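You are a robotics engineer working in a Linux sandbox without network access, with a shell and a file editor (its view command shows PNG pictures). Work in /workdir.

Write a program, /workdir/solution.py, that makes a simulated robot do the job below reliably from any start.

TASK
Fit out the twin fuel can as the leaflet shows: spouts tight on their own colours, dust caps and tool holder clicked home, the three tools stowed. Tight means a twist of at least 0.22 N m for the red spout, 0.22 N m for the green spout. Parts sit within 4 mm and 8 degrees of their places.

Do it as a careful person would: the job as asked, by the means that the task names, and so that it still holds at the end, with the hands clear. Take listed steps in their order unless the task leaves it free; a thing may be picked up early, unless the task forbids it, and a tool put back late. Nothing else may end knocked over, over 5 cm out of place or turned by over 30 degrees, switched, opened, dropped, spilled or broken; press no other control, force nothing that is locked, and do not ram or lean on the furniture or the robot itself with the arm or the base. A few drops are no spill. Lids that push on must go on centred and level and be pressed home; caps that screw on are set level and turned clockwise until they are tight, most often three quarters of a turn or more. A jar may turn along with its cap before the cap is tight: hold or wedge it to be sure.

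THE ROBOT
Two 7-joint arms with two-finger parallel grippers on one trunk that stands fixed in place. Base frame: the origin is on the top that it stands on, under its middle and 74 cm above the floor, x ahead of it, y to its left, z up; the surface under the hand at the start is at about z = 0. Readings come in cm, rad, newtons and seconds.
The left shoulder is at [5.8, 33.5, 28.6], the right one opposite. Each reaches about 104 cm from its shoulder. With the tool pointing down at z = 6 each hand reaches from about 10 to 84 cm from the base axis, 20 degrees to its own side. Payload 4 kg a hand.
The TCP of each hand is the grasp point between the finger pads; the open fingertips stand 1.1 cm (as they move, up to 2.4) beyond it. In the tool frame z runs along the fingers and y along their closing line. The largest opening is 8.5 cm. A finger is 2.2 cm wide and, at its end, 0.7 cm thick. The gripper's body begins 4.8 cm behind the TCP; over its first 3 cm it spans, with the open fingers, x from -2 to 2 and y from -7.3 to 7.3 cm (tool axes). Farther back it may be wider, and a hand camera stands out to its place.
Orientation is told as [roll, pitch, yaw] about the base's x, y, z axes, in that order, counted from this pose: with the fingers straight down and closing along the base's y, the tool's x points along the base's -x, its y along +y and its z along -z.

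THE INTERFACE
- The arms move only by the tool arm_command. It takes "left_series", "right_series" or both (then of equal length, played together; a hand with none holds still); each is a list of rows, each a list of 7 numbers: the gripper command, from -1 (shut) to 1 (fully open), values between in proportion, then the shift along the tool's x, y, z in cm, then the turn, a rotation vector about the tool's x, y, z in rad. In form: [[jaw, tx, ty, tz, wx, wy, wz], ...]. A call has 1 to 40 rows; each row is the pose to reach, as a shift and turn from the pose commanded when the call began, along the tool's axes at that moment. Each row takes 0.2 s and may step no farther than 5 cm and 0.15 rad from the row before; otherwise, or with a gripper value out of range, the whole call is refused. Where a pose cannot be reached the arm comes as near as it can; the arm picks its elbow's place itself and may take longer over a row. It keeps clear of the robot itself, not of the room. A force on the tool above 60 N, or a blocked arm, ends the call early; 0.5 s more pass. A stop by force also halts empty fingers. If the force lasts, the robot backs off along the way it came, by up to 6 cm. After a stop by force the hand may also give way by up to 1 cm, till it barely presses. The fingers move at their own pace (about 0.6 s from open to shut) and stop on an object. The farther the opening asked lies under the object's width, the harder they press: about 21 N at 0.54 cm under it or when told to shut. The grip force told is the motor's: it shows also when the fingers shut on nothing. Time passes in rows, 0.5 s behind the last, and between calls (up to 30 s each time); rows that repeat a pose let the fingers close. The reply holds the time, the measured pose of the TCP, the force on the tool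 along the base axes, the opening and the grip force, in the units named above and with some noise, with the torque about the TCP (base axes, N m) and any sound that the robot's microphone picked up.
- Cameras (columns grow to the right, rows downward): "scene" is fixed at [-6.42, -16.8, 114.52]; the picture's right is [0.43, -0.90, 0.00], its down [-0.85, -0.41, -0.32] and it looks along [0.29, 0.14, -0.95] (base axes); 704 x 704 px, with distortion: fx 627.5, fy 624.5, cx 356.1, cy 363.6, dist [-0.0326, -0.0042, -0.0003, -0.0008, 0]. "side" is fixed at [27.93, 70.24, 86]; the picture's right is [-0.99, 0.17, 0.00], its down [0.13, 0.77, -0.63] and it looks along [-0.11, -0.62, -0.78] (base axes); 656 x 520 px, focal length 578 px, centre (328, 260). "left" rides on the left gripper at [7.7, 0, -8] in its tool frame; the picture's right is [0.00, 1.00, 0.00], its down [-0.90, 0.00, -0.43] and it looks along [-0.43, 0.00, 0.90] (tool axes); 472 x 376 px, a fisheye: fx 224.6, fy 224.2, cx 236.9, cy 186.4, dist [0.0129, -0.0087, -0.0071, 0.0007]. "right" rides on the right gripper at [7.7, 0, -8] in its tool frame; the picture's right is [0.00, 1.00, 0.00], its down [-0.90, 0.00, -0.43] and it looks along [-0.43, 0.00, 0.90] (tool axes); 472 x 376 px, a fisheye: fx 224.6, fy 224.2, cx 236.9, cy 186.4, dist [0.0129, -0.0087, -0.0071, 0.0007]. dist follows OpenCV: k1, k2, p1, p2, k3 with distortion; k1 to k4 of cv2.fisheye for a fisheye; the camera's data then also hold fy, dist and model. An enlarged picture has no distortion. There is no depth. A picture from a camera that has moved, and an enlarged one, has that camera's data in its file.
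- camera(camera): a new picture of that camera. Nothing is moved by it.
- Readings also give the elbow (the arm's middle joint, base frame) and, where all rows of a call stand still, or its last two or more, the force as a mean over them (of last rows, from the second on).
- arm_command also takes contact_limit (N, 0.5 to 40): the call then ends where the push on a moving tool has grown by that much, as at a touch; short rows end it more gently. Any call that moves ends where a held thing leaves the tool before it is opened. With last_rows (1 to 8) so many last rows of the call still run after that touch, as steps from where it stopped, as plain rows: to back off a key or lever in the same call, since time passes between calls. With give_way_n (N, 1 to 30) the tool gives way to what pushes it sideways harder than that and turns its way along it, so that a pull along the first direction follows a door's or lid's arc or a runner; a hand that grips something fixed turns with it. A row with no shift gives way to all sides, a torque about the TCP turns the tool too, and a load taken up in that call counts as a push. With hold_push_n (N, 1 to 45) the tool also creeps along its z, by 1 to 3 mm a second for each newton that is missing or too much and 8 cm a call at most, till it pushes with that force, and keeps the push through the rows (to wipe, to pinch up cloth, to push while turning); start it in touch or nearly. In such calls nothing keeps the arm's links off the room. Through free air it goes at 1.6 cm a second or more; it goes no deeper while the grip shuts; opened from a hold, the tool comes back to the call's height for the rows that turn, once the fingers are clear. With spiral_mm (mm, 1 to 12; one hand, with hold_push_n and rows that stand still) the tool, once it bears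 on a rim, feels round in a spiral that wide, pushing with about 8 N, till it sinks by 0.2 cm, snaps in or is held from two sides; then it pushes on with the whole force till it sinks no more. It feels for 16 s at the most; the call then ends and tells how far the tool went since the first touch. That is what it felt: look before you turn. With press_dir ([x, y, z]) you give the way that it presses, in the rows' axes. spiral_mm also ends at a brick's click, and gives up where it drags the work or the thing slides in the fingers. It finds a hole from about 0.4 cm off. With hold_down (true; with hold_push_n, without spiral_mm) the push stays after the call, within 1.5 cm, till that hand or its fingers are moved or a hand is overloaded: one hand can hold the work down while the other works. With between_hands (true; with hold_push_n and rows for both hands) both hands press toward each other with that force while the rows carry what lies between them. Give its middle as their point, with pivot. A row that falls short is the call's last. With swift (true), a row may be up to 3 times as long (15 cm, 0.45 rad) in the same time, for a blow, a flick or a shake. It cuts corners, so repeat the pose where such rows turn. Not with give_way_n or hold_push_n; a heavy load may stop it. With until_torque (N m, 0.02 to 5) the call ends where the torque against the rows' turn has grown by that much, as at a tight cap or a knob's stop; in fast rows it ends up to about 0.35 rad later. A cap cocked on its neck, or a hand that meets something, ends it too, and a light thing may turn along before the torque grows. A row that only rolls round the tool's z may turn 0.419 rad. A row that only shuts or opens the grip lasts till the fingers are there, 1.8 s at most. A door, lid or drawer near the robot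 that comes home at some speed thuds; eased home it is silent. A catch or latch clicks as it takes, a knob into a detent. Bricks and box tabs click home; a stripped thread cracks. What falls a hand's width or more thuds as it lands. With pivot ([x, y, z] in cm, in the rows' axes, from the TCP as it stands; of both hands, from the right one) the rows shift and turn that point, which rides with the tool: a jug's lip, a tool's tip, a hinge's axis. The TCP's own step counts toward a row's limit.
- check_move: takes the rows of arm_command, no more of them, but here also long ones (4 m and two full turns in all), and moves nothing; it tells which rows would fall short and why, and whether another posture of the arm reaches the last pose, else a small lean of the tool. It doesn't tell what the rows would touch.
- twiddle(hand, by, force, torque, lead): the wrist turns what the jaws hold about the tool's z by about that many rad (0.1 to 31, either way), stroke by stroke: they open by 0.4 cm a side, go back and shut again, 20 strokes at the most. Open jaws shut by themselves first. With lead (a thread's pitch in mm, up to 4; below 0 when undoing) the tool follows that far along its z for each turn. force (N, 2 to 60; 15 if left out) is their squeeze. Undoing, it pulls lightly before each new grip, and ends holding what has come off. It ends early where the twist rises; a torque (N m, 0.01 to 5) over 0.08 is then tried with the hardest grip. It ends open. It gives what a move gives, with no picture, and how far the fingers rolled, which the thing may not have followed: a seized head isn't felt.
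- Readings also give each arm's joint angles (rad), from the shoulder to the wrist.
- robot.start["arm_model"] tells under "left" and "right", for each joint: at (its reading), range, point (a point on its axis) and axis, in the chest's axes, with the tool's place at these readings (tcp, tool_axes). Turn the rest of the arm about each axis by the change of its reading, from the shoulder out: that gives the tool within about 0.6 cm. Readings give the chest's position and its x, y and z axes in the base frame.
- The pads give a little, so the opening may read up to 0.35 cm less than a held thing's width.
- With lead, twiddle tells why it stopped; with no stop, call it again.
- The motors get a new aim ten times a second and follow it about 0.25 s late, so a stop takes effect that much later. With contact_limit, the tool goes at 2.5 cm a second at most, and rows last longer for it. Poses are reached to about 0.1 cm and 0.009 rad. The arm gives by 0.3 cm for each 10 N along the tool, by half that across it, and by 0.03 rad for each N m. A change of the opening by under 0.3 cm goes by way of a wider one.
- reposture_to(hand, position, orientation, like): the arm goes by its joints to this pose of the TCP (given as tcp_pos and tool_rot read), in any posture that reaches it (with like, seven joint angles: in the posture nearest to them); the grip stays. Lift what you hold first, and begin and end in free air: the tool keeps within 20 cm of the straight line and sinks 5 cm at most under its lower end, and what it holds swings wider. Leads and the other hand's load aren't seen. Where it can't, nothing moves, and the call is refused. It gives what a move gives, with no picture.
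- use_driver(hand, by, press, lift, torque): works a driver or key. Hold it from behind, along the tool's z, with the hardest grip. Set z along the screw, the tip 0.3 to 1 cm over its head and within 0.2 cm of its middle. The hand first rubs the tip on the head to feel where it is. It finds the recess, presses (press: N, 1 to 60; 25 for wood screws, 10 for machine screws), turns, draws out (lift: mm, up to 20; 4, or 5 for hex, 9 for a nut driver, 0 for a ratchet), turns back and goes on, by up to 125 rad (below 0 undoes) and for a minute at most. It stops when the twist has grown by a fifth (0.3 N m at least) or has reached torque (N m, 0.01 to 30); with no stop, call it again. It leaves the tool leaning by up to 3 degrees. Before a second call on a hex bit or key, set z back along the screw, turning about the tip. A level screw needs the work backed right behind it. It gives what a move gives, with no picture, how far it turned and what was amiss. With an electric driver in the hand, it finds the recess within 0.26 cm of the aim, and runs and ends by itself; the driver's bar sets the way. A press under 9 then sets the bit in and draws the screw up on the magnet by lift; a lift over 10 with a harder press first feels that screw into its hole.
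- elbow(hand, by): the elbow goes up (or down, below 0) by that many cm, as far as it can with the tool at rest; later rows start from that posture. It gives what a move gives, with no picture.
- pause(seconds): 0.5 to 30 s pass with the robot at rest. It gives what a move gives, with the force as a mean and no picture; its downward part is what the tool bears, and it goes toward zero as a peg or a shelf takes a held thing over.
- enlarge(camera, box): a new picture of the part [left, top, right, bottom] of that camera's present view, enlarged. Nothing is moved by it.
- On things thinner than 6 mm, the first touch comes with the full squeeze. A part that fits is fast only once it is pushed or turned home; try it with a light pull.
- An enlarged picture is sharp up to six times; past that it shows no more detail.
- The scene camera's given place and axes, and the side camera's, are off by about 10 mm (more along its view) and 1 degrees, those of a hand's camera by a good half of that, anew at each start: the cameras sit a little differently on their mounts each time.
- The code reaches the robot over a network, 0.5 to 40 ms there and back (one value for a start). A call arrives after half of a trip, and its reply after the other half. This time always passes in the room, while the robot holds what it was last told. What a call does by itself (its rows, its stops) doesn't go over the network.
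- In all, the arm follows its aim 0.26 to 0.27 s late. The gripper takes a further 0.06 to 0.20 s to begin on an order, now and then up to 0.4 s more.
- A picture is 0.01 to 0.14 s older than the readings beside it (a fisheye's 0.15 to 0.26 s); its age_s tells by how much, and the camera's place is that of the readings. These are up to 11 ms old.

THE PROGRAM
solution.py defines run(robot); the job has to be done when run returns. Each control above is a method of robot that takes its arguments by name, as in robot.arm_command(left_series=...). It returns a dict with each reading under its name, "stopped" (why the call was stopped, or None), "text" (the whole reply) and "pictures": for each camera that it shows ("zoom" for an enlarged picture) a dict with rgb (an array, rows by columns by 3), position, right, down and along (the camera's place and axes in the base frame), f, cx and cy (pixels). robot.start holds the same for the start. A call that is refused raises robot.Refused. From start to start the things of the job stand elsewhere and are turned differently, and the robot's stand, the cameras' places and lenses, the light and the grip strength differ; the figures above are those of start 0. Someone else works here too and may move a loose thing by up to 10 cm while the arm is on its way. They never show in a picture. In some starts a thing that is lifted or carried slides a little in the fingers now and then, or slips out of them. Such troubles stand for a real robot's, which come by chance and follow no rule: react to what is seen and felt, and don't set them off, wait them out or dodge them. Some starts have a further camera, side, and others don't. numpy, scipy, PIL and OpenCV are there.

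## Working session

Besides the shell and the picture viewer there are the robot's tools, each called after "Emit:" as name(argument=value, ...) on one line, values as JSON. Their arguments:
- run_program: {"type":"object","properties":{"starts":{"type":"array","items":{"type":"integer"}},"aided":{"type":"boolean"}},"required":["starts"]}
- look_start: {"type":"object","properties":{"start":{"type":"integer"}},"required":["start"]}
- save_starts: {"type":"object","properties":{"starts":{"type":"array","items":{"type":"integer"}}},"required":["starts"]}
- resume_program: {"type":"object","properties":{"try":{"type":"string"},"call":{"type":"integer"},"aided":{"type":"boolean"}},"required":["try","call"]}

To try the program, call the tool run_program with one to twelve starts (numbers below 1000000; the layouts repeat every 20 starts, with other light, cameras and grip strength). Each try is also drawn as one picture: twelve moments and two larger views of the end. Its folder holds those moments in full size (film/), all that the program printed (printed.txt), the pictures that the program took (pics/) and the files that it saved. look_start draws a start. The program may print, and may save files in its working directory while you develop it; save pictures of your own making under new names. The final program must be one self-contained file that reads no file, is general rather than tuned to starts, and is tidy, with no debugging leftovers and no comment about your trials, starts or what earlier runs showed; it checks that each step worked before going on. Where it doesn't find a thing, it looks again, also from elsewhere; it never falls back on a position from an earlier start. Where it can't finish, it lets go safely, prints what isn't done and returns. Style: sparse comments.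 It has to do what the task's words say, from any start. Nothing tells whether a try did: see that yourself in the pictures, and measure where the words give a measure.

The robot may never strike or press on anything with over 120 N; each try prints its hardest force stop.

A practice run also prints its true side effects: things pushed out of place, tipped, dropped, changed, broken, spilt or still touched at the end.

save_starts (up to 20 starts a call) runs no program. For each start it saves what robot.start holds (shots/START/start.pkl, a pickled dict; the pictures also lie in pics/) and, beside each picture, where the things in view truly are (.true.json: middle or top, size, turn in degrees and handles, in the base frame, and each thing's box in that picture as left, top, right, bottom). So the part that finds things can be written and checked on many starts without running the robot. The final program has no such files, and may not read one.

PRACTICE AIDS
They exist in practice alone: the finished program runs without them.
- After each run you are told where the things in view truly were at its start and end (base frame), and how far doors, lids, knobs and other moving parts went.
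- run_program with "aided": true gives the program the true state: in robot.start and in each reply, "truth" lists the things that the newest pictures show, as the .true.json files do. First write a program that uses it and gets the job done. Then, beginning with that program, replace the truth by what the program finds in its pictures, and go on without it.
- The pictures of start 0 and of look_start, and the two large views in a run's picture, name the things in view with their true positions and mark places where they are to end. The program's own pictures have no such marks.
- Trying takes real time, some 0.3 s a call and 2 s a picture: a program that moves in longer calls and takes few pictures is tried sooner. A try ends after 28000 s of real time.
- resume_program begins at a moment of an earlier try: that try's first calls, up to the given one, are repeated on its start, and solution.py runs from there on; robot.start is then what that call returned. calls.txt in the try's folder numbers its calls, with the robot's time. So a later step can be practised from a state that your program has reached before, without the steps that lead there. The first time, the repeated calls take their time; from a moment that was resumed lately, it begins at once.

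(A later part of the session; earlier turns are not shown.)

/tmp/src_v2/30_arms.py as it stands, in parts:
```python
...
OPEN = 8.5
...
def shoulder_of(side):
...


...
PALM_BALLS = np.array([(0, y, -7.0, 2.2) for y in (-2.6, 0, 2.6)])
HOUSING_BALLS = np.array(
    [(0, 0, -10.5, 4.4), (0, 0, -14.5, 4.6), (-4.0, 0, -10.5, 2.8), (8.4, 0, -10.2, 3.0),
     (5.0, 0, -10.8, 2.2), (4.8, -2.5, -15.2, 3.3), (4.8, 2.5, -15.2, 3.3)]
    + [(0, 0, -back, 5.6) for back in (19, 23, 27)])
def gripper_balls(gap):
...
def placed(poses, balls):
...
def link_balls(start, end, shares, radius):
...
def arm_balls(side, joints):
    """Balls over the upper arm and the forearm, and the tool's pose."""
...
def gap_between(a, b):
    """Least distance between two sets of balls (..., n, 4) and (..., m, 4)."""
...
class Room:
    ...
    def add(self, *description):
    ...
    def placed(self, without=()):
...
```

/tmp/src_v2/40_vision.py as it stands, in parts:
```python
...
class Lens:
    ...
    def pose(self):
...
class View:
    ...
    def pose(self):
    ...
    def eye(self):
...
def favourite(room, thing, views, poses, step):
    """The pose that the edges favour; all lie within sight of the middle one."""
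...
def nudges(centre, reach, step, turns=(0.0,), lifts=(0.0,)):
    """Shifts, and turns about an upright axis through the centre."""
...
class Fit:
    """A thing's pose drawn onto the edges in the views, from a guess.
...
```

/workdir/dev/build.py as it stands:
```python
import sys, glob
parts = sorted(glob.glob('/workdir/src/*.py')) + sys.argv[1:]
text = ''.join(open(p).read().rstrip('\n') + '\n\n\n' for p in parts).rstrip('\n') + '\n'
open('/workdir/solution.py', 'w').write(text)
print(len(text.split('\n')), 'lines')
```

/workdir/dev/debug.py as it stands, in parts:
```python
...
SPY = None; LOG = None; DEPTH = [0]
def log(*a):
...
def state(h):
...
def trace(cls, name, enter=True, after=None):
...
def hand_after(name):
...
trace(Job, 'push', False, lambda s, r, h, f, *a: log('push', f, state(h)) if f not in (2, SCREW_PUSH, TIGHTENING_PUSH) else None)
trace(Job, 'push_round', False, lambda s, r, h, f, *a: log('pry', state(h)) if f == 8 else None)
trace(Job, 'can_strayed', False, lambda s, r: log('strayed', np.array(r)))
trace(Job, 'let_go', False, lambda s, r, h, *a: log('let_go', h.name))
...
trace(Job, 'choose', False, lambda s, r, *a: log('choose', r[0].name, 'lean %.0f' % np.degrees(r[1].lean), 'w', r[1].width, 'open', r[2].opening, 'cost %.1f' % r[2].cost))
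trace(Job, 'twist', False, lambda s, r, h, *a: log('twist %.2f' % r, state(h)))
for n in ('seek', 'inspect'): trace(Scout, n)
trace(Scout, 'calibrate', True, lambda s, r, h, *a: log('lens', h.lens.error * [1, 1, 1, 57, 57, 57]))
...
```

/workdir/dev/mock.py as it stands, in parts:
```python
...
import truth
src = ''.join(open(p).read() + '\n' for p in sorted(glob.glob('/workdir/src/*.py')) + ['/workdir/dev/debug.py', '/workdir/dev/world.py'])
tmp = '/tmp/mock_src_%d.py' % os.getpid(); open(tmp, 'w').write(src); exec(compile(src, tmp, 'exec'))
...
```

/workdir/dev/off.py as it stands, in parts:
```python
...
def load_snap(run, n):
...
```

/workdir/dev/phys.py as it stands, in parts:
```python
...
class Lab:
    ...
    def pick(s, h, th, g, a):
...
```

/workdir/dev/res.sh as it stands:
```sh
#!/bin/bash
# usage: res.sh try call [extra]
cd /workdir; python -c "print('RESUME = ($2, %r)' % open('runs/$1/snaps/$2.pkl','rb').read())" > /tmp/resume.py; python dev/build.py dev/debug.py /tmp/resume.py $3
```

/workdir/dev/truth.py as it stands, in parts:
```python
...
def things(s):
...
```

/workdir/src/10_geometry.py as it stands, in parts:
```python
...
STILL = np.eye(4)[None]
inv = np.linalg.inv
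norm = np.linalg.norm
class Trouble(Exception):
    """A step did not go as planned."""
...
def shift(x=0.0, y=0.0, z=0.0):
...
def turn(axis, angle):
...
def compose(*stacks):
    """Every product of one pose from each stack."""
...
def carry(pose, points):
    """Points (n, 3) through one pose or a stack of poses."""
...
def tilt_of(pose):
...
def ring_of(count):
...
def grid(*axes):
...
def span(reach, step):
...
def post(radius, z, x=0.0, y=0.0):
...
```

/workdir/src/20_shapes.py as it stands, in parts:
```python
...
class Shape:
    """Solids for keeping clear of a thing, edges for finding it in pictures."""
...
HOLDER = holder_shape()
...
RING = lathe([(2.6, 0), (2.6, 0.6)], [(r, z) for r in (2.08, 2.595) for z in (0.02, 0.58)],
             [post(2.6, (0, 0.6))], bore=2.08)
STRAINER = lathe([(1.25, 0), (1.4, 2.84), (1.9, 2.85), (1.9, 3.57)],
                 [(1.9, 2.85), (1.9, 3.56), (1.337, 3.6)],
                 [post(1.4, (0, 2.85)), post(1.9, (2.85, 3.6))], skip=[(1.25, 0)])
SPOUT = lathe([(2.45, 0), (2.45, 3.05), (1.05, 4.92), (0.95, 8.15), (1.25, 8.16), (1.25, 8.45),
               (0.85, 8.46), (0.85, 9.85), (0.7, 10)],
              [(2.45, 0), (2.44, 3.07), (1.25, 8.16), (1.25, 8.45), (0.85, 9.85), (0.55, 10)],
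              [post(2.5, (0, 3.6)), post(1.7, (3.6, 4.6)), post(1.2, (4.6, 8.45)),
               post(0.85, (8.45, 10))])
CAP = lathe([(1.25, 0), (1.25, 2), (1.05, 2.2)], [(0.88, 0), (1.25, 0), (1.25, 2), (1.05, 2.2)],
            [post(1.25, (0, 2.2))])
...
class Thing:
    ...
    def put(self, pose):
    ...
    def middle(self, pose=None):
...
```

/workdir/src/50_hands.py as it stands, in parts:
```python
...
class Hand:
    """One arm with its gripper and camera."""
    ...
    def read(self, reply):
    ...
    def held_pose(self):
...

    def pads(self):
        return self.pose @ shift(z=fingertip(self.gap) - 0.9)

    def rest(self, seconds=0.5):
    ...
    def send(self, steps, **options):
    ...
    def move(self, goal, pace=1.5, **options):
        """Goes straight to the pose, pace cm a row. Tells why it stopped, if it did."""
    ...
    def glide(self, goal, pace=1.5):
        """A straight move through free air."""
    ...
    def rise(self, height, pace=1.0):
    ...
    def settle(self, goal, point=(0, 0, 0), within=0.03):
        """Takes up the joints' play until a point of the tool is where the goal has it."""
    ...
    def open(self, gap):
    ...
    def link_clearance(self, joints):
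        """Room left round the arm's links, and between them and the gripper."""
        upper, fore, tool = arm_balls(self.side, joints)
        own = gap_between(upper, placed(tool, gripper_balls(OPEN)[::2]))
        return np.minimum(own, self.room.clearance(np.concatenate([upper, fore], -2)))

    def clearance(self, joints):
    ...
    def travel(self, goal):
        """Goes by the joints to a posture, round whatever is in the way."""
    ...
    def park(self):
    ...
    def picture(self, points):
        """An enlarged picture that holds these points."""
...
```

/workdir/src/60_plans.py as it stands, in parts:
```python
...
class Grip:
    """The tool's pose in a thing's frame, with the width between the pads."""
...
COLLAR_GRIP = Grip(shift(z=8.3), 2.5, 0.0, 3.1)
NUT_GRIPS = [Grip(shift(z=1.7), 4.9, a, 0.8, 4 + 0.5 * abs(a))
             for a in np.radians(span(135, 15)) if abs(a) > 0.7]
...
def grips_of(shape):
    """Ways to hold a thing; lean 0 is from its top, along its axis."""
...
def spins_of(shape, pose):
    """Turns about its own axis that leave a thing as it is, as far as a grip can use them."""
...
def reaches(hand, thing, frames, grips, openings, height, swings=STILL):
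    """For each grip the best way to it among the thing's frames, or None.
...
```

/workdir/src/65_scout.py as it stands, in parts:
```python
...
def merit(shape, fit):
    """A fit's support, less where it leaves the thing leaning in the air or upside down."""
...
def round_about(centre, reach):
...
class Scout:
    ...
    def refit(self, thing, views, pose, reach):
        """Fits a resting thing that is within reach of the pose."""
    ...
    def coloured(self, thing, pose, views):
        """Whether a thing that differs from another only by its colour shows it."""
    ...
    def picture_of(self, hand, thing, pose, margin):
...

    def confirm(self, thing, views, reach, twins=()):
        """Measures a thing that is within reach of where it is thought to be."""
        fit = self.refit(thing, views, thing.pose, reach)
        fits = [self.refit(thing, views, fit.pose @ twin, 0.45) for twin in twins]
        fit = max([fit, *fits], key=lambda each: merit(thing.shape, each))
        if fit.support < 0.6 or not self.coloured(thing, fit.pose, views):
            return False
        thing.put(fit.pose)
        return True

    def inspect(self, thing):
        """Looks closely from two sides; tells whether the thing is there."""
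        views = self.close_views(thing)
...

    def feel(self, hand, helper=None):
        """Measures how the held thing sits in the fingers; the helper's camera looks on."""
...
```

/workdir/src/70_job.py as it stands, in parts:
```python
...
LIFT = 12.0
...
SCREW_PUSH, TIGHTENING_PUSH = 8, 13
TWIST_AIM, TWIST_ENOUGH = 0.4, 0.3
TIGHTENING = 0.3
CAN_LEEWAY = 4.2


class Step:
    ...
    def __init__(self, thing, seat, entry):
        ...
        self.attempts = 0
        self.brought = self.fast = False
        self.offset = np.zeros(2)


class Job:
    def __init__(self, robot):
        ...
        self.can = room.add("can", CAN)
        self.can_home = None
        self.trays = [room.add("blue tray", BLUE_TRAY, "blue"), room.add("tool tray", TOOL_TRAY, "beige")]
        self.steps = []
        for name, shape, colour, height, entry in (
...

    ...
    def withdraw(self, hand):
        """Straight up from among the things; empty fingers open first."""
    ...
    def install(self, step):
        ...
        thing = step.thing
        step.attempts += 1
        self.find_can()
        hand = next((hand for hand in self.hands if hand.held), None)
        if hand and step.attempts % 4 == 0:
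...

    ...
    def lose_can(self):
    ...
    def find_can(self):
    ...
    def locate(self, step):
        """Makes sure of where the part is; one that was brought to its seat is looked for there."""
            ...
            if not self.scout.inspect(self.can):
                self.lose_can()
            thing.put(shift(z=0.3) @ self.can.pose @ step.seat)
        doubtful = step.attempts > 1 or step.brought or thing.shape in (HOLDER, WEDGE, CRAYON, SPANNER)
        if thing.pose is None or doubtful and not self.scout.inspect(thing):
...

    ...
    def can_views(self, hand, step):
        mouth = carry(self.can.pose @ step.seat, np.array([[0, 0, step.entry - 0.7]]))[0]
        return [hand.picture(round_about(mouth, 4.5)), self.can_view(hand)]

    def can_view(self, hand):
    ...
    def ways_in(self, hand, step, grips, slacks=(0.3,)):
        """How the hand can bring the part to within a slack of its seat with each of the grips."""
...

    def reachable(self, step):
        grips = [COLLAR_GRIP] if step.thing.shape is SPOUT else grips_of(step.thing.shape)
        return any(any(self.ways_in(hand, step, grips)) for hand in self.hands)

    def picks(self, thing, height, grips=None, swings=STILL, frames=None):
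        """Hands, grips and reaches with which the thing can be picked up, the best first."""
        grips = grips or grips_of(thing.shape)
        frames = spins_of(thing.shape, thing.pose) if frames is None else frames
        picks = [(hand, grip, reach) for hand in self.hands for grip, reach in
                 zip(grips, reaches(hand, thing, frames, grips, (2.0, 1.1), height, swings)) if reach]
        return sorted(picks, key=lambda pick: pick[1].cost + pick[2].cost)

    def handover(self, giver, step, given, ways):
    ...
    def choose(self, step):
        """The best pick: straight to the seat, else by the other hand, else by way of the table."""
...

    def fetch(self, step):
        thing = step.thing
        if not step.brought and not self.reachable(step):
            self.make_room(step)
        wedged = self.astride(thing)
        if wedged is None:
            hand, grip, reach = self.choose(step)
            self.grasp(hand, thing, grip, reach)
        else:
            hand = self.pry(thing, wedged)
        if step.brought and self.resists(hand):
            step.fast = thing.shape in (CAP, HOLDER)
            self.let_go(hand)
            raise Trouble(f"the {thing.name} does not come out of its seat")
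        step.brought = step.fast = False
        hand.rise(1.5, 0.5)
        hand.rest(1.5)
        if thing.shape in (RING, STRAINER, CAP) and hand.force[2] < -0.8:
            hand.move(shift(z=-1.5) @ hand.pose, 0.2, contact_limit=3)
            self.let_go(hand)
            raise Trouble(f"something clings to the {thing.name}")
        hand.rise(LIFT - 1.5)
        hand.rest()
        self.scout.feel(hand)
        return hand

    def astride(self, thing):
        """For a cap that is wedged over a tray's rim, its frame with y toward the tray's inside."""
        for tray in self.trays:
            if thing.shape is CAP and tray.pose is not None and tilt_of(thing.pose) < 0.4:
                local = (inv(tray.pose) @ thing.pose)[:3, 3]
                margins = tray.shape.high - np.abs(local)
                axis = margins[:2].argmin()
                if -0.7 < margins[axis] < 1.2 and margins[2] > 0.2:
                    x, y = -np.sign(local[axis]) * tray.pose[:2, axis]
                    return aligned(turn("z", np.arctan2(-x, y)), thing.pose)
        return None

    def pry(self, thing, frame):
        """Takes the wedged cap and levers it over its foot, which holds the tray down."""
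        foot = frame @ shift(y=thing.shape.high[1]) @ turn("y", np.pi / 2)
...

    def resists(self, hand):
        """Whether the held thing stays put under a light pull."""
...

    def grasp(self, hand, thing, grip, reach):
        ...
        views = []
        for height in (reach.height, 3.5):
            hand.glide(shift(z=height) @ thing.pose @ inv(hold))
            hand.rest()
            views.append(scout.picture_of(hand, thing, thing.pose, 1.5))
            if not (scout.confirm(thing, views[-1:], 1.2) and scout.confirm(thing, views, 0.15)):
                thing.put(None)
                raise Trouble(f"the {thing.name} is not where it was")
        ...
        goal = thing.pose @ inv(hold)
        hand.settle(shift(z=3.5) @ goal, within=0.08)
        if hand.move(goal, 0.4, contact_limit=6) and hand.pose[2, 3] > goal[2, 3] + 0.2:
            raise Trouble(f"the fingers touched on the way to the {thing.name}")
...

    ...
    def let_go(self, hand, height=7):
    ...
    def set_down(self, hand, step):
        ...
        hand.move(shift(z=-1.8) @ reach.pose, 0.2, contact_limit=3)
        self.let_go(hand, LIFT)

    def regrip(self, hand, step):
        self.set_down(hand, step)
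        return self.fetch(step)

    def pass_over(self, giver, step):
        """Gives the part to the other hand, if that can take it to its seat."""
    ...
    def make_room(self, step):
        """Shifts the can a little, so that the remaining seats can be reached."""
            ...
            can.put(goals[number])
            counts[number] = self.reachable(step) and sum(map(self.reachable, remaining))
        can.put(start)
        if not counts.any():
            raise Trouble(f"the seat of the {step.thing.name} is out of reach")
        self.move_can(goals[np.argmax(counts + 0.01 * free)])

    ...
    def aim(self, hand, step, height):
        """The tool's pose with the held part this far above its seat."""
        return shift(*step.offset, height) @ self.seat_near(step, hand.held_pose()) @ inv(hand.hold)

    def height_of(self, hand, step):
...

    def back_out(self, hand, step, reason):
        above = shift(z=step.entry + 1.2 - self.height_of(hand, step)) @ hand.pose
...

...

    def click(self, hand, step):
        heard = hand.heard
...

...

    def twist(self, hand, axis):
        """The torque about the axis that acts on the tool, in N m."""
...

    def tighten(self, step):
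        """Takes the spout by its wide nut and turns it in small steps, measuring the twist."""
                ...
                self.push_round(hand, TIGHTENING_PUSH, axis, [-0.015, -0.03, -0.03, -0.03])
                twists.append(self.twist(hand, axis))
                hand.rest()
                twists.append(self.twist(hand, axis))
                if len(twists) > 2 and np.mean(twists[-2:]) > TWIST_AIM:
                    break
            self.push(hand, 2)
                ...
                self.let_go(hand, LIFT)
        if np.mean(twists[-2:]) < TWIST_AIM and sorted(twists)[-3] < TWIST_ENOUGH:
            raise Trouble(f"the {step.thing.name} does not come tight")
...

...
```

```bash
cd /workdir && cp -r src /tmp/src_031 && python - <<'E'
import re
def sub(path, old, new, count=1):
    s = open(path).read(); assert s.count(old) >= 1, (path, old[:60]); open(path, 'w').write(s.replace(old, new, count))
H, P, S, J = 'src/50_hands.py', 'src/60_plans.py', 'src/65_scout.py', 'src/70_job.py'
sub(H, '''        """Room left round the arm's links, and between them and the gripper."""
        upper, fore, tool = arm_balls(self.side, joints)
        own = gap_between(upper, placed(tool, gripper_balls(OPEN)[::2]))
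        return np.minimum(own, self.room.clearance(np.concatenate([upper, fore], -2)))
''', '''        """Room round the arm's links, to its own gripper and to the other arm when that is parked."""
        upper, fore, tool = arm_balls(self.side, joints)
        gripper = placed(tool, gripper_balls(OPEN)[::2])
        parked = link_balls(shoulder_of(-self.side), np.array([-1, -37.5 * self.side, 70]), (0.4, 0.7, 1), 6.5)
        return np.minimum.reduce([gap_between(upper, gripper),
                                  gap_between(np.concatenate([fore, gripper], -2), parked) - 7,
                                  self.room.clearance(np.concatenate([upper, fore], -2))])
''')
sub(H, '''    def pads(self):
''', '''    def torque_about(self, point):
        """The torque on the tool about this point, in N m."""
        return self.torque + np.cross(self.pose[:3, 3] - point, self.force) / 100

    def pads(self):
''')
sub(S, '''    def confirm(self, thing, views, reach, twins=()):
        """Measures a thing that is within reach of where it is thought to be."""
        fit = self.refit(thing, views, thing.pose, reach)
        fits = [self.refit(thing, views, fit.pose @ twin, 0.45) for twin in twins]
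        fit = max([fit, *fits], key=lambda each: merit(thing.shape, each))
        if fit.support < 0.6 or not self.coloured(thing, fit.pose, views):
            return False
''', '''    def confirm(self, thing, views, reach, twins=(), known=False):
        """Measures a thing that is within reach of its pose; a known pose needs less support."""
        fit = self.refit(thing, views, thing.pose, reach)
        fits = [self.refit(thing, views, fit.pose @ twin, 0.45) for twin in twins]
        fit = max([fit, *fits], key=lambda each: merit(thing.shape, each))
        stayed = known and norm(thing.middle(fit.pose) - thing.middle()) < 0.25
        if fit.support < (0.42 if stayed else 0.6) or not self.coloured(thing, fit.pose, views):
            return False
''')
sub(S, '''    def inspect(self, thing):
''', '''    def line_up(self, can, mouth, views):
        """Shifts the can's pose to where close views show this place on it."""
        near = nudges(mouth[:3, 3], 0.32, 0.08, lifts=span(0.2, 0.1)) @ can.pose
        fit = Fit(self.room, can, views, can.pose, mouth, [0.2, 0.2, 0.07, 1e-3, 1e-3, 3e-3],
                  favourite(self.room, can, views, near, 0.1), 0.15)
        if fit.support > 0.72:
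            can.put(shift(*(fit.pose @ inv(can.pose) @ mouth - mouth)[:2, 3]) @ can.pose)

    def inspect(self, thing):
''')
sub(J, '''        self.brought = self.fast = False
        self.offset = np.zeros(2)
''', '''        self.brought = self.fast = False
''')
sub(J, '''        self.can_home = None
''', '''        self.can_home = None
        self.random, self.unrest = np.random.default_rng(0), 0.0
''')
sub(J, '''        step.attempts += 1
        self.find_can()
''', '''        self.unrest = 0.5 * step.attempts
        step.attempts += 1
        self.find_can()
''')
sub(J, '''        """Hands, grips and reaches with which the thing can be picked up, the best first."""
''', '''        """Hands, grips and reaches for picking the thing up, the best first; failures vary the order."""
''')
sub(J, '''        return sorted(picks, key=lambda pick: pick[1].cost + pick[2].cost)
''', '''        for _, _, reach in picks:
            reach.cost += self.random.uniform(0, self.unrest)
        return sorted(picks, key=lambda pick: pick[1].cost + pick[2].cost)
''')
sub(J, '''        return [hand.picture(round_about(mouth, 4.5)), self.can_view(hand)]
''', '''        return [hand.picture(round_about(mouth, 4.5)), self.can_view(hand)]
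''')
# fetch and the wedged cap
s = open(J).read()
a, b = s.index('    def fetch(self, step):'), s.index('    def resists(self, hand):')
s = s[:a] + '''    def fetch(self, step):
        thing = step.thing
        if not step.brought and not self.workable(step, step.attempts > 2):
            self.make_room(step)
        tray = self.astride(thing)
        if tray:
            hand = self.unwedge(thing, tray)
        else:
            hand, grip, reach = self.choose(step)
            self.grasp(hand, thing, grip, reach)
        if step.brought and self.resists(hand):
            step.fast = thing.shape in (CAP, HOLDER)
            self.let_go(hand)
            raise Trouble(f"the {thing.name} does not come out of its seat")
        step.brought = step.fast = False
        self.lift(hand)
        self.scout.feel(hand)
        return hand

    def lift(self, hand):
        """Lifts the held part; a light one that weighs too much is put back."""
        thing, start = hand.held, hand.pose
        for height, pace in ((2.5, 0.5), (LIFT, 1.0)):
            hand.glide(shift(z=height) @ start, pace)
            hand.rest(1.5)
            if thing.shape in (RING, STRAINER, CAP) and hand.force[2] < -0.9:
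                hand.move(start, 0.3, contact_limit=4)
                self.let_go(hand)
                raise Trouble(f"something clings to the {thing.name}")

    def astride(self, thing):
        """The tray over whose rim a cap is wedged, if it is."""
        for tray in self.trays:
            if thing.shape is CAP and tray.pose is not None and tilt_of(thing.pose) < 0.4:
                margins = tray.shape.high - np.abs((inv(tray.pose) @ thing.pose)[:3, 3])
                if -0.7 < margins[:2].min() < 1.2 and margins[2] > 0.2:
                    return tray
        return None

    def steadying(self, hand, reach, tray):
        """How the other hand can hold the tray down while this one pulls at the reach."""
        half = tray.shape.high[:2]
        spots = grid(span(half[0] - 2, 1.5), span(half[1] - 2, 1.5), [0.4])
        pulled = (inv(tray.pose) @ reach.pose)[:3, 3]
        spots = spots[(np.abs(spots + PULL / (STEADYING - PULL) * (spots - pulled))[:, :2] < half - 1).all(1)]
        spots = spots[np.argsort(-norm(spots - pulled, axis=1))[:24:2]]
        balls = np.vstack([*arm_balls(hand.side, reach.joints)[:2], placed(reach.pose, HOUSING_BALLS),
                           placed(shift(z=6) @ reach.pose, np.vstack([PALM_BALLS, HOUSING_BALLS]))])
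        arm = self.room.add("arm", Shape([post(r + 3, (z - r - 3, z + r + 3), x, y) for x, y, z, r in balls]))
        arm.put(np.eye(4))
        frames = compose(tray.pose @ shift(*spots.T), turn("z", ring_of(12)))
        found = reaches(hand.other, None, frames, PRESSES, (0,), 10.0)
        self.room.things.remove(arm)
        return min(filter(None, found), key=lambda each: each.cost, default=None)

    def unwedge(self, thing, tray):
        """One hand holds the tray down while the other draws the cap off its rim."""
        for hand, grip, reach in self.picks(thing, LIFT)[:12]:
            press = self.steadying(hand, reach, tray)
            if press:
                break
        else:
            raise Trouble(f"the {thing.name} is wedged where the hands cannot free it")
        self.grasp(hand, thing, grip, reach)
        other, height = hand.other, hand.pose[2, 3]
        try:
            other.open(0)
            other.travel(press.joints)
            other.glide(shift(z=1.0) @ press.pose)
            other.move(shift(z=-0.8) @ press.pose, 0.2, contact_limit=4)
            self.push(other, STEADYING, np.zeros((10, 6)), hold_down=True)
            for _ in range(40):
                hand.send(np.zeros((20, 6)), hold_push_n=PULL, press_dir=hand.pose[2, :3].tolist())
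                if hand.pose[2, 3] > height + 2.5:
                    return hand
            hand.move(shift(z=height - hand.pose[2, 3]) @ hand.pose, 0.1, contact_limit=PULL)
            self.let_go(hand, 3)
            raise Trouble(f"the {thing.name} does not come off the {tray.name}")
        finally:
            self.withdraw(other)

''' + s[b:]
open(J, 'w').write(s)
sub(J, '''TIGHTENING = 0.3
''', '''TIGHTENING = 0.3
PULL, STEADYING = 15, 38
''')
sub(P, '''NUT_GRIPS =''', '''PRESSES = [Grip(shift(z=0.5), 0.0, a, 0.0) for a in np.radians(span(45, 15))]
NUT_GRIPS =''')
sub(J, '''    def reachable(self, step):
        grips = [COLLAR_GRIP] if step.thing.shape is SPOUT else grips_of(step.thing.shape)
        return any(any(self.ways_in(hand, step, grips)) for hand in self.hands)
''', '''    def workable(self, step, picking=False):
        """Whether a hand gets to the part's seat and, with picking, to the part."""
        grips = [COLLAR_GRIP] if step.thing.shape is SPOUT else grips_of(step.thing.shape)
        return (any(any(self.ways_in(hand, step, grips)) for hand in self.hands)
                and (not picking or bool(self.picks(step.thing, LIFT))))
''')
sub(J, '''self.reachable(step) and sum(map(self.reachable, remaining))''', '''self.workable(step, True) and sum(map(self.workable, remaining))''')
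sub(J, '''raise Trouble(f"the seat of the {step.thing.name} is out of reach")''', '''raise Trouble(f"the {step.thing.name} or its seat is out of reach")''')
sub(J, '''    def picks(self, thing, height, grips=None, swings=STILL, frames=None):''', '''    def picks(self, thing, height, grips=None, swings=STILL):''')
sub(J, '''        grips = grips or grips_of(thing.shape)
        frames = spins_of(thing.shape, thing.pose) if frames is None else frames
''', '''        grips, frames = grips or grips_of(thing.shape), spins_of(thing.shape, thing.pose)
''')
sub(J, '''        for height in (reach.height, 3.5):
            hand.glide(shift(z=height) @ thing.pose @ inv(hold))
            hand.rest()
            views.append(scout.picture_of(hand, thing, thing.pose, 1.5))
            if not (scout.confirm(thing, views[-1:], 1.2) and scout.confirm(thing, views, 0.15)):
''', '''        for height in (reach.height,) if grip in NUT_GRIPS else (reach.height, 3.5):
            hand.glide(shift(z=height) @ thing.pose @ inv(hold))
            hand.rest()
            views.append(scout.picture_of(hand, thing, thing.pose, 1.5))
            if not (scout.confirm(thing, views[-1:], 1.2, known=True)
                    and scout.confirm(thing, views, 0.15, known=True)):
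''')
sub(J, '''        hand.settle(shift(z=3.5) @ goal, within=0.08)
''', '''        hand.settle(shift(z=3.5) @ goal, within=0.08)
''')
sub(J, '''        self.let_go(hand, LIFT)

    def regrip(self, hand, step):
        self.set_down(hand, step)
''', '''        self.let_go(hand, LIFT)
        thing.put(shift(z=-carry(thing.pose, thing.shape.outline)[:, 2].min()) @ thing.pose)

    def regrip(self, hand, step):
        self.set_down(hand, step)
        self.locate(step)
''')
sub(J, '''        return shift(*step.offset, height) @ self.seat_near''', '''        return shift(z=height) @ self.seat_near''')
sub(J, '''                self.lose_can()
        hand.settle(self.aim(''', '''                self.lose_can()
        self.scout.line_up(self.can, self.can.pose @ step.seat @ shift(z=step.entry), views[::2])
        hand.settle(self.aim(''')
s = open(J).read()
a, b = s.index('    def back_out(self, hand, step, reason):'), s.index('    def click(self, hand, step):')
s = s[:a] + '''    def feel_in(self, hand, step, enough):
        """Bears lightly on the neck with the ring and edges it toward the side where it bears."""
        slide = np.zeros(3)
        for _ in range(14):
            self.push(hand, 3, np.outer([0.5, 1, 1, 1], [*slide @ hand.pose[:3, :3], 0, 0, 0]))
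            if self.height_of(hand, step) < enough or norm(hand.force[:2]) > 6:
                return
            x, y, _ = hand.torque_about(hand.held_pose()[:3, 3])
            slide = np.array([-y, x, 0]) * (hand.force[2] > 1) * 0.05 / max(np.hypot(x, y), 0.04)

    def back_out(self, hand, step, reason):
        hand.move(shift(z=step.entry + 1.2 - self.height_of(hand, step)) @ hand.pose, 0.3, contact_limit=4)
        raise Trouble(f"the {step.thing.name} {reason}")

    def insert(self, hand, step, enough):
        """Lowers the part, feeling for the way in where it catches."""
        if self.ease_in(hand, step, enough) and self.lower(hand, step, -0.3) < enough:
            return
        if step.thing.shape is RING:
            self.feel_in(hand, step, enough)
        else:
            self.push(hand, 6, spiral_mm=3)
        if self.height_of(hand, step) > enough and self.lower(hand, step, -0.3, 5) > enough:
            self.back_out(hand, step, "catches on its way in")

''' + s[b:]
a, b = s.index('    def twist(self, hand, axis):'), s.index('    def tighten(self, step):')
s = s[:a] + s[b:]
s = s.replace('''                twists.append(self.twist(hand, axis))
                hand.rest()
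                twists.append(self.twist(hand, axis))
                if len(twists) > 2 and np.mean(twists[-2:]) > TWIST_AIM:
''', '''                twists.append(hand.torque_about(axis[:3, 3])[2])
                hand.rest()
                twists.append(hand.torque_about(axis[:3, 3])[2])
                if len(twists) > 2 and np.mean(twists[-4:]) > TWIST_AIM:
''').replace('''        if np.mean(twists[-2:]) < TWIST_AIM and sorted(twists)[-3] < TWIST_ENOUGH:''', '''        if np.mean(twists[-4:]) < TWIST_AIM and sorted(twists)[-3] < TWIST_ENOUGH:''').replace('TWIST_AIM, TWIST_ENOUGH = 0.4, 0.3', 'TWIST_AIM, TWIST_ENOUGH = 0.38, 0.3')
open(J, 'w').write(s)
D = 'dev/debug.py'
sub(D, '''trace(Job, 'push_round', False, lambda s, r, h, f, *a: log('pry', state(h)) if f == 8 else None)
''', '''trace(Job, 'lift', False, lambda s, r, h, *a: log('lifted', state(h)))
trace(Job, 'unwedge'); trace(Job, 'feel_in', True, hand_after('feel_in'))
''')
sub(D, '''trace(Job, 'twist', False, lambda s, r, h, *a: log('twist %.2f' % r, state(h)))
''', '''trace(Hand, 'torque_about', False, lambda h, r, *a: log('twist %.2f' % r[2], r[:2], state(h)))
''')
E
export OMP_NUM_THREADS=1 OPENBLAS_NUM_THREADS=1; cat > /tmp/w5.py <<'E'
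exec(open('/workdir/dev/off.py').read())
job = load_snap('031_start85', int(sys.argv[1])); parked(job)
step = job.steps[6]; tray = job.astride(step.thing); print(tray.name, step.thing.middle())
t0 = time.time()
for hand, grip, reach in job.picks(step.thing, LIFT)[:12]:
    p = job.steadying(hand, reach, tray)
    print(hand.name, '%.0f' % np.degrees(grip.lean), '%.2f' % reach.cost, reach.pose[:3, 2], p and (p.pose[:3, 3], p.pose[:3, 2], round(p.cost, 2)), '%.1f' % (time.time() - t0))
E
python /tmp/w5.py 590; python /tmp/w5.py 596
```

```text
blue tray [22.25 32.38  1.57]
right 15 0.43 [-0.02  0.26 -0.97] (array([37.88, 41.14,  3.22]), array([-0.  , -0.26, -0.97]), np.float64(0.27)) 2.9
left 30 0.83 [-0.33 -0.38 -0.86] (array([38.48, 30.48,  2.98]), array([-0.25,  0.43, -0.87]), np.float64(0.45)) 3.3
left -30 0.95 [-0.33 -0.38 -0.86] (array([38.48, 30.48,  2.98]), array([-0.25,  0.43, -0.87]), np.float64(0.45)) 3.6
right 30 1.13 [ 0.21  0.45 -0.87] (array([38.19, 36.56,  3.22]), array([-0.13, -0.22, -0.97]), np.float64(0.27)) 5.3
left 45 0.34 [-0.46 -0.54 -0.7 ] (array([38.48, 33.48,  2.98]), array([-0.25,  0.43, -0.87]), np.float64(0.43)) 5.6
left -45 0.60 [-0.46 -0.54 -0.7 ] (array([38.48, 33.48,  2.98]), array([-0.25,  0.43, -0.87]), np.float64(0.43)) 6.0
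left 60 0.49 [-0.57 -0.66 -0.5 ] (array([36.98, 31.98,  2.98]), array([-0.25,  0.43, -0.87]), np.float64(0.45)) 6.3
blue tray [22.2  32.35  1.68]
right 15 0.44 [-0.14  0.21 -0.97] (array([37.88, 41.14,  3.22]), array([-0.  , -0.26, -0.97]), np.float64(0.27)) 2.5
left 30 0.79 [-0.35 -0.37 -0.86] (array([38.48, 30.48,  2.98]), array([-0.25,  0.43, -0.87]), np.float64(0.45)) 2.9
left -30 0.91 [-0.35 -0.37 -0.86] (array([38.48, 30.48,  2.98]), array([-0.25,  0.43, -0.87]), np.float64(0.45)) 3.2
right 30 1.13 [ 0.24  0.43 -0.87] (array([36.69, 39.56,  3.22]), array([-0.13, -0.22, -0.97]), np.float64(0.26)) 4.9
left 45 0.33 [-0.49 -0.52 -0.7 ] (array([38.48, 33.48,  2.98]), array([-0.25,  0.43, -0.87]), np.float64(0.45)) 5.2
left -45 0.57 [-0.49 -0.52 -0.7 ] (array([38.48, 33.48,  2.98]), array([-0.25,  0.43, -0.87]), np.float64(0.44)) 5.5
left 60 0.41 [-0.6  -0.63 -0.49] (array([36.98, 30.48,  2.98]), array([-0.25,  0.43, -0.87]), np.float64(0.54)) 5.8
right 45 1.89 [ 0.48  0.51 -0.71] (array([36.69, 39.56,  3.22]), array([-0.13, -0.22, -0.97]), np.float64(0.26)) 7.6
right -45 2.29 [ 0.48  0.51 -0.71] (array([36.69, 39.56,  3.22]), array([-0.13, -0.22, -0.97]), np.float64(0.26)) 9.5
```

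```bash
cd /workdir && python - <<'E'
J='src/70_job.py'
s=open(J).read()
a, b = s.index('        other, height = hand.other, hand.pose[2, 3]'), s.index('    def resists(self, hand):')
s = s[:a] + '''        other, start = hand.other, hand.pose
        other.open(0)
        other.travel(press.joints)
        other.glide(shift(z=1.0) @ press.pose)
        other.move(shift(z=-0.8) @ press.pose, 0.2, contact_limit=4)
        self.push(other, STEADYING, np.zeros((10, 6)), hold_down=True)
        for _ in range(40):
            hand.send(np.zeros((20, 6)), hold_push_n=PULL, press_dir=hand.pose[2, :3].tolist())
            if hand.pose[2, 3] > start[2, 3] + 2.5:
                break
        else:
            self.push(hand, 1)
            self.let_go(hand, 3)
        other.rise(press.height)
        other.park()
        if not hand.held:
            raise Trouble(f"the {thing.name} does not come off the {tray.name}")
        return hand

''' + s[b:]
open(J,'w').write(s)
E
cat > /tmp/x5.py <<'E'
old_send = Hand.send
def new_send(self, steps, **o):
    r = old_send(self, steps, **o)
    if o.get('hold_push_n') in (PULL, STEADYING):
        log('pull', state(self)); log('   other', state(self.other))
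        NP[0] += 1
        if NP[0] % 3 == 1:
            SPY.camera(camera='scene'); log('   truth', [(t['name'], t['centre'], t['tilt']) for t in SPY.truth if 'red dust' in t['name'] or 'blue' in t['name']])
    return r
NP = [0]
Hand.send = new_send
old_persist = Job.persist
def new_persist(self, action, *a, **k):
    old_persist(self, action, *a, tries=1)
    raise KeyboardInterrupt('done')
Job.persist = lambda self, action, *a, **k: new_persist(self, action, *a) if a else None
E
bash dev/res.sh 031_start85 590 /tmp/x5.py
```

```text
2500 lines
```

Emit:
resume_program(try="031_start85", call=590, aided=true)

```text
start 85: the program ran to its end; ended at 989 s after 35 calls; force stops 0; side effects: can tray a is still touched; can tip red is still touched; picture: runs/032_start85/film.png
truly, at the start (base frame, cm): twin fuel can middle [23.6, 11.0, 10.8], turned 33.0 degrees; sealing ring middle [27.7, 41.7, 1.5], turned -90.0 degrees; neck strainer middle [56.8, 40.6, 1.8], turned 18.0 degrees; sealing ring middle [27.7, 33.3, 1.5], turned -90.0 degrees; neck strainer middle [34.5, 38.2, 2.2], turned 73.0 degrees; pocket wedge middle [29.7, -26.1, 2.0], turned -90.0 degrees; timber crayon middle [29.4, -19.7, 2.0], turned -90.0 degrees; black plug spanner middle [32.6, -12.4, 1.5], turned -90.0 degrees; red spout middle [43.0, 41.6, 5.4], turned 162.0 degrees; red dust cap middle [22.2, 32.3, 1.6], turned -90.0 degrees; green spout middle [65.1, 35.6, 5.0], turned -104.0 degrees; green dust cap middle [56.4, 13.4, 1.1], turned -153.0 degrees; tool holder middle [45.1, -24.8, 5.3], turned -116.0 degrees; blue fittings tray middle [36.6, 37.5, 0.6], turned -90.0 degrees; beige tool tray middle [36.6, -19.5, 0.8], turned -90.0 degrees
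truly, at the end (base frame, cm): twin fuel can middle [23.2, 11.5, 10.8], turned 28.0 degrees; sealing ring middle [30.8, 16.7, 17.1], turned -120.0 degrees; neck strainer middle [30.9, 16.7, 18.2], turned -85.0 degrees; sealing ring middle [14.6, 7.9, 17.1], turned -110.0 degrees; neck strainer middle [14.6, 7.9, 18.2], turned 29.0 degrees; pocket wedge middle [29.7, -26.1, 2.0], turned -90.0 degrees; timber crayon middle [29.4, -19.7, 2.0], turned -90.0 degrees; black plug spanner middle [32.6, -12.4, 1.5], turned -90.0 degrees; red spout middle [14.6, 7.9, 22.4], turned 23.0 degrees; red dust cap middle [22.2, 32.3, 1.6], turned -90.0 degrees; green spout middle [30.8, 16.7, 22.4], turned -102.0 degrees; green dust cap middle [56.4, 13.4, 1.1], turned -153.0 degrees; tool holder middle [45.1, -24.8, 5.3], turned -116.0 degrees; blue fittings tray middle [36.6, 37.5, 0.6], turned -90.0 degrees; blue t-shirt middle [44.6, 74.7, 0.2]
~~~^^^^^^^^^^^^^^^^^^^^^^^^^^^^^^^^^^^^^^^^^^^^^^^^^^^^^
  File "solution.py", line 2373, in new
    try: r = old(self, *a, **k)
             ~~~^^^^^^^^^^^^^^^
  File "solution.py", line 2184, in push
    return hand.send(steps, hold_push_n=force, press_dir=(-hand.pose[2, :3]).tolist(), **options)
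           ~~~~~~~~~^^^^^^^^^^^^^^^^^^^^^^^^^^^^^^^^^^^^^^^^^^^^^^^^^^^^^^^^^^^^^^^^^^^^^^^^^^^^^
  File "solution.py", line 2491, in new_send
    SPY.camera(camera='scene'); log('   truth', [(t['name'], t['centre'], t['tilt']) for t in SPY.truth if 'red dust' in t['name'] or 'blue' in t['name']])
                                                                          ~^^^^^^^^
KeyError: 'tilt'
```

```bash
cd /workdir && tail -32 runs/032_start85/log.txt | grep -v '^ *File\|^    \S\|~~~' | cut -c1-220; sed -i "s/t\['tilt'\]) for t in SPY.truth if 'red dust' in t\['name'\] or 'blue' in/t.get('tilt')) for t in SPY.truth if 'red dust' in t['name'] or 'fittings' in/" /tmp/x5.py; bash dev/res.sh 031_start85 590 /tmp/x5.py
```

```text
                                                                          ~^^^^^^^^
KeyError: 'tilt'

 625  989  106  END cpu 6 MB 119
2500 lines
```

Emit:
resume_program(try="031_start85", call=590, aided=true)

```text
start 85: the program ran to its end; ended at 1136 s after 99 calls; force stops 0; side effects: none; picture: runs/033_start85/film.png
truly, at the start (base frame, cm): twin fuel can middle [23.6, 11.0, 10.8], turned 33.0 degrees; sealing ring middle [27.7, 41.7, 1.5], turned -90.0 degrees; neck strainer middle [56.8, 40.6, 1.8], turned 18.0 degrees; sealing ring middle [27.7, 33.3, 1.5], turned -90.0 degrees; neck strainer middle [34.5, 38.2, 2.2], turned 73.0 degrees; pocket wedge middle [29.7, -26.1, 2.0], turned -90.0 degrees; timber crayon middle [29.4, -19.7, 2.0], turned -90.0 degrees; black plug spanner middle [32.6, -12.4, 1.5], turned -90.0 degrees; red spout middle [43.0, 41.6, 5.4], turned 162.0 degrees; red dust cap middle [22.2, 32.3, 1.6], turned -90.0 degrees; green spout middle [65.1, 35.6, 5.0], turned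 -104.0 degrees; green dust cap middle [56.4, 13.4, 1.1], turned -153.0 degrees; tool holder middle [45.1, -24.8, 5.3], turned -116.0 degrees; blue fittings tray middle [36.6, 37.5, 0.6], turned -90.0 degrees; beige tool tray middle [36.6, -19.5, 0.8], turned -90.0 degrees
truly, at the end (base frame, cm): twin fuel can middle [23.1, 11.6, 10.8], turned 28.0 degrees; sealing ring middle [30.8, 16.7, 17.1], turned -121.0 degrees; sealing ring middle [14.6, 8.0, 17.1], turned -110.0 degrees; pocket wedge middle [29.7, -26.1, 2.0], turned -90.0 degrees; timber crayon middle [29.4, -19.7, 2.0], turned -90.0 degrees; black plug spanner middle [32.6, -12.4, 1.5], turned -90.0 degrees; red spout middle [14.6, 8.0, 22.4], turned 22.0 degrees; red dust cap middle [14.6, 8.0, 26.9], turned -75.0 degrees; green spout middle [30.8, 16.7, 22.4], turned -102.0 degrees; green dust cap middle [56.4, 13.4, 1.1], turned -153.0 degrees; tool holder middle [45.1, -24.8, 5.3], turned -116.0 degrees
Traceback (most recent call last):
  File "solution.py", line 2474, in run
    job.run()
    ~~~~~~~^^
  File "solution.py", line 1688, in run
    self.persist(self.install, step)
    ~~~~~~~~~~~~^^^^^^^^^^^^^^^^^^^^
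  File "solution.py", line 2499, in <lambda>
    Job.persist = lambda self, action, *a, **k: new_persist(self, action, *a) if a else None
                                                ~~~~~~~~~~~^^^^^^^^^^^^^^^^^^
  File "solution.py", line 2498, in new_persist
    raise KeyboardInterrupt('done')
KeyboardInterrupt: done
```

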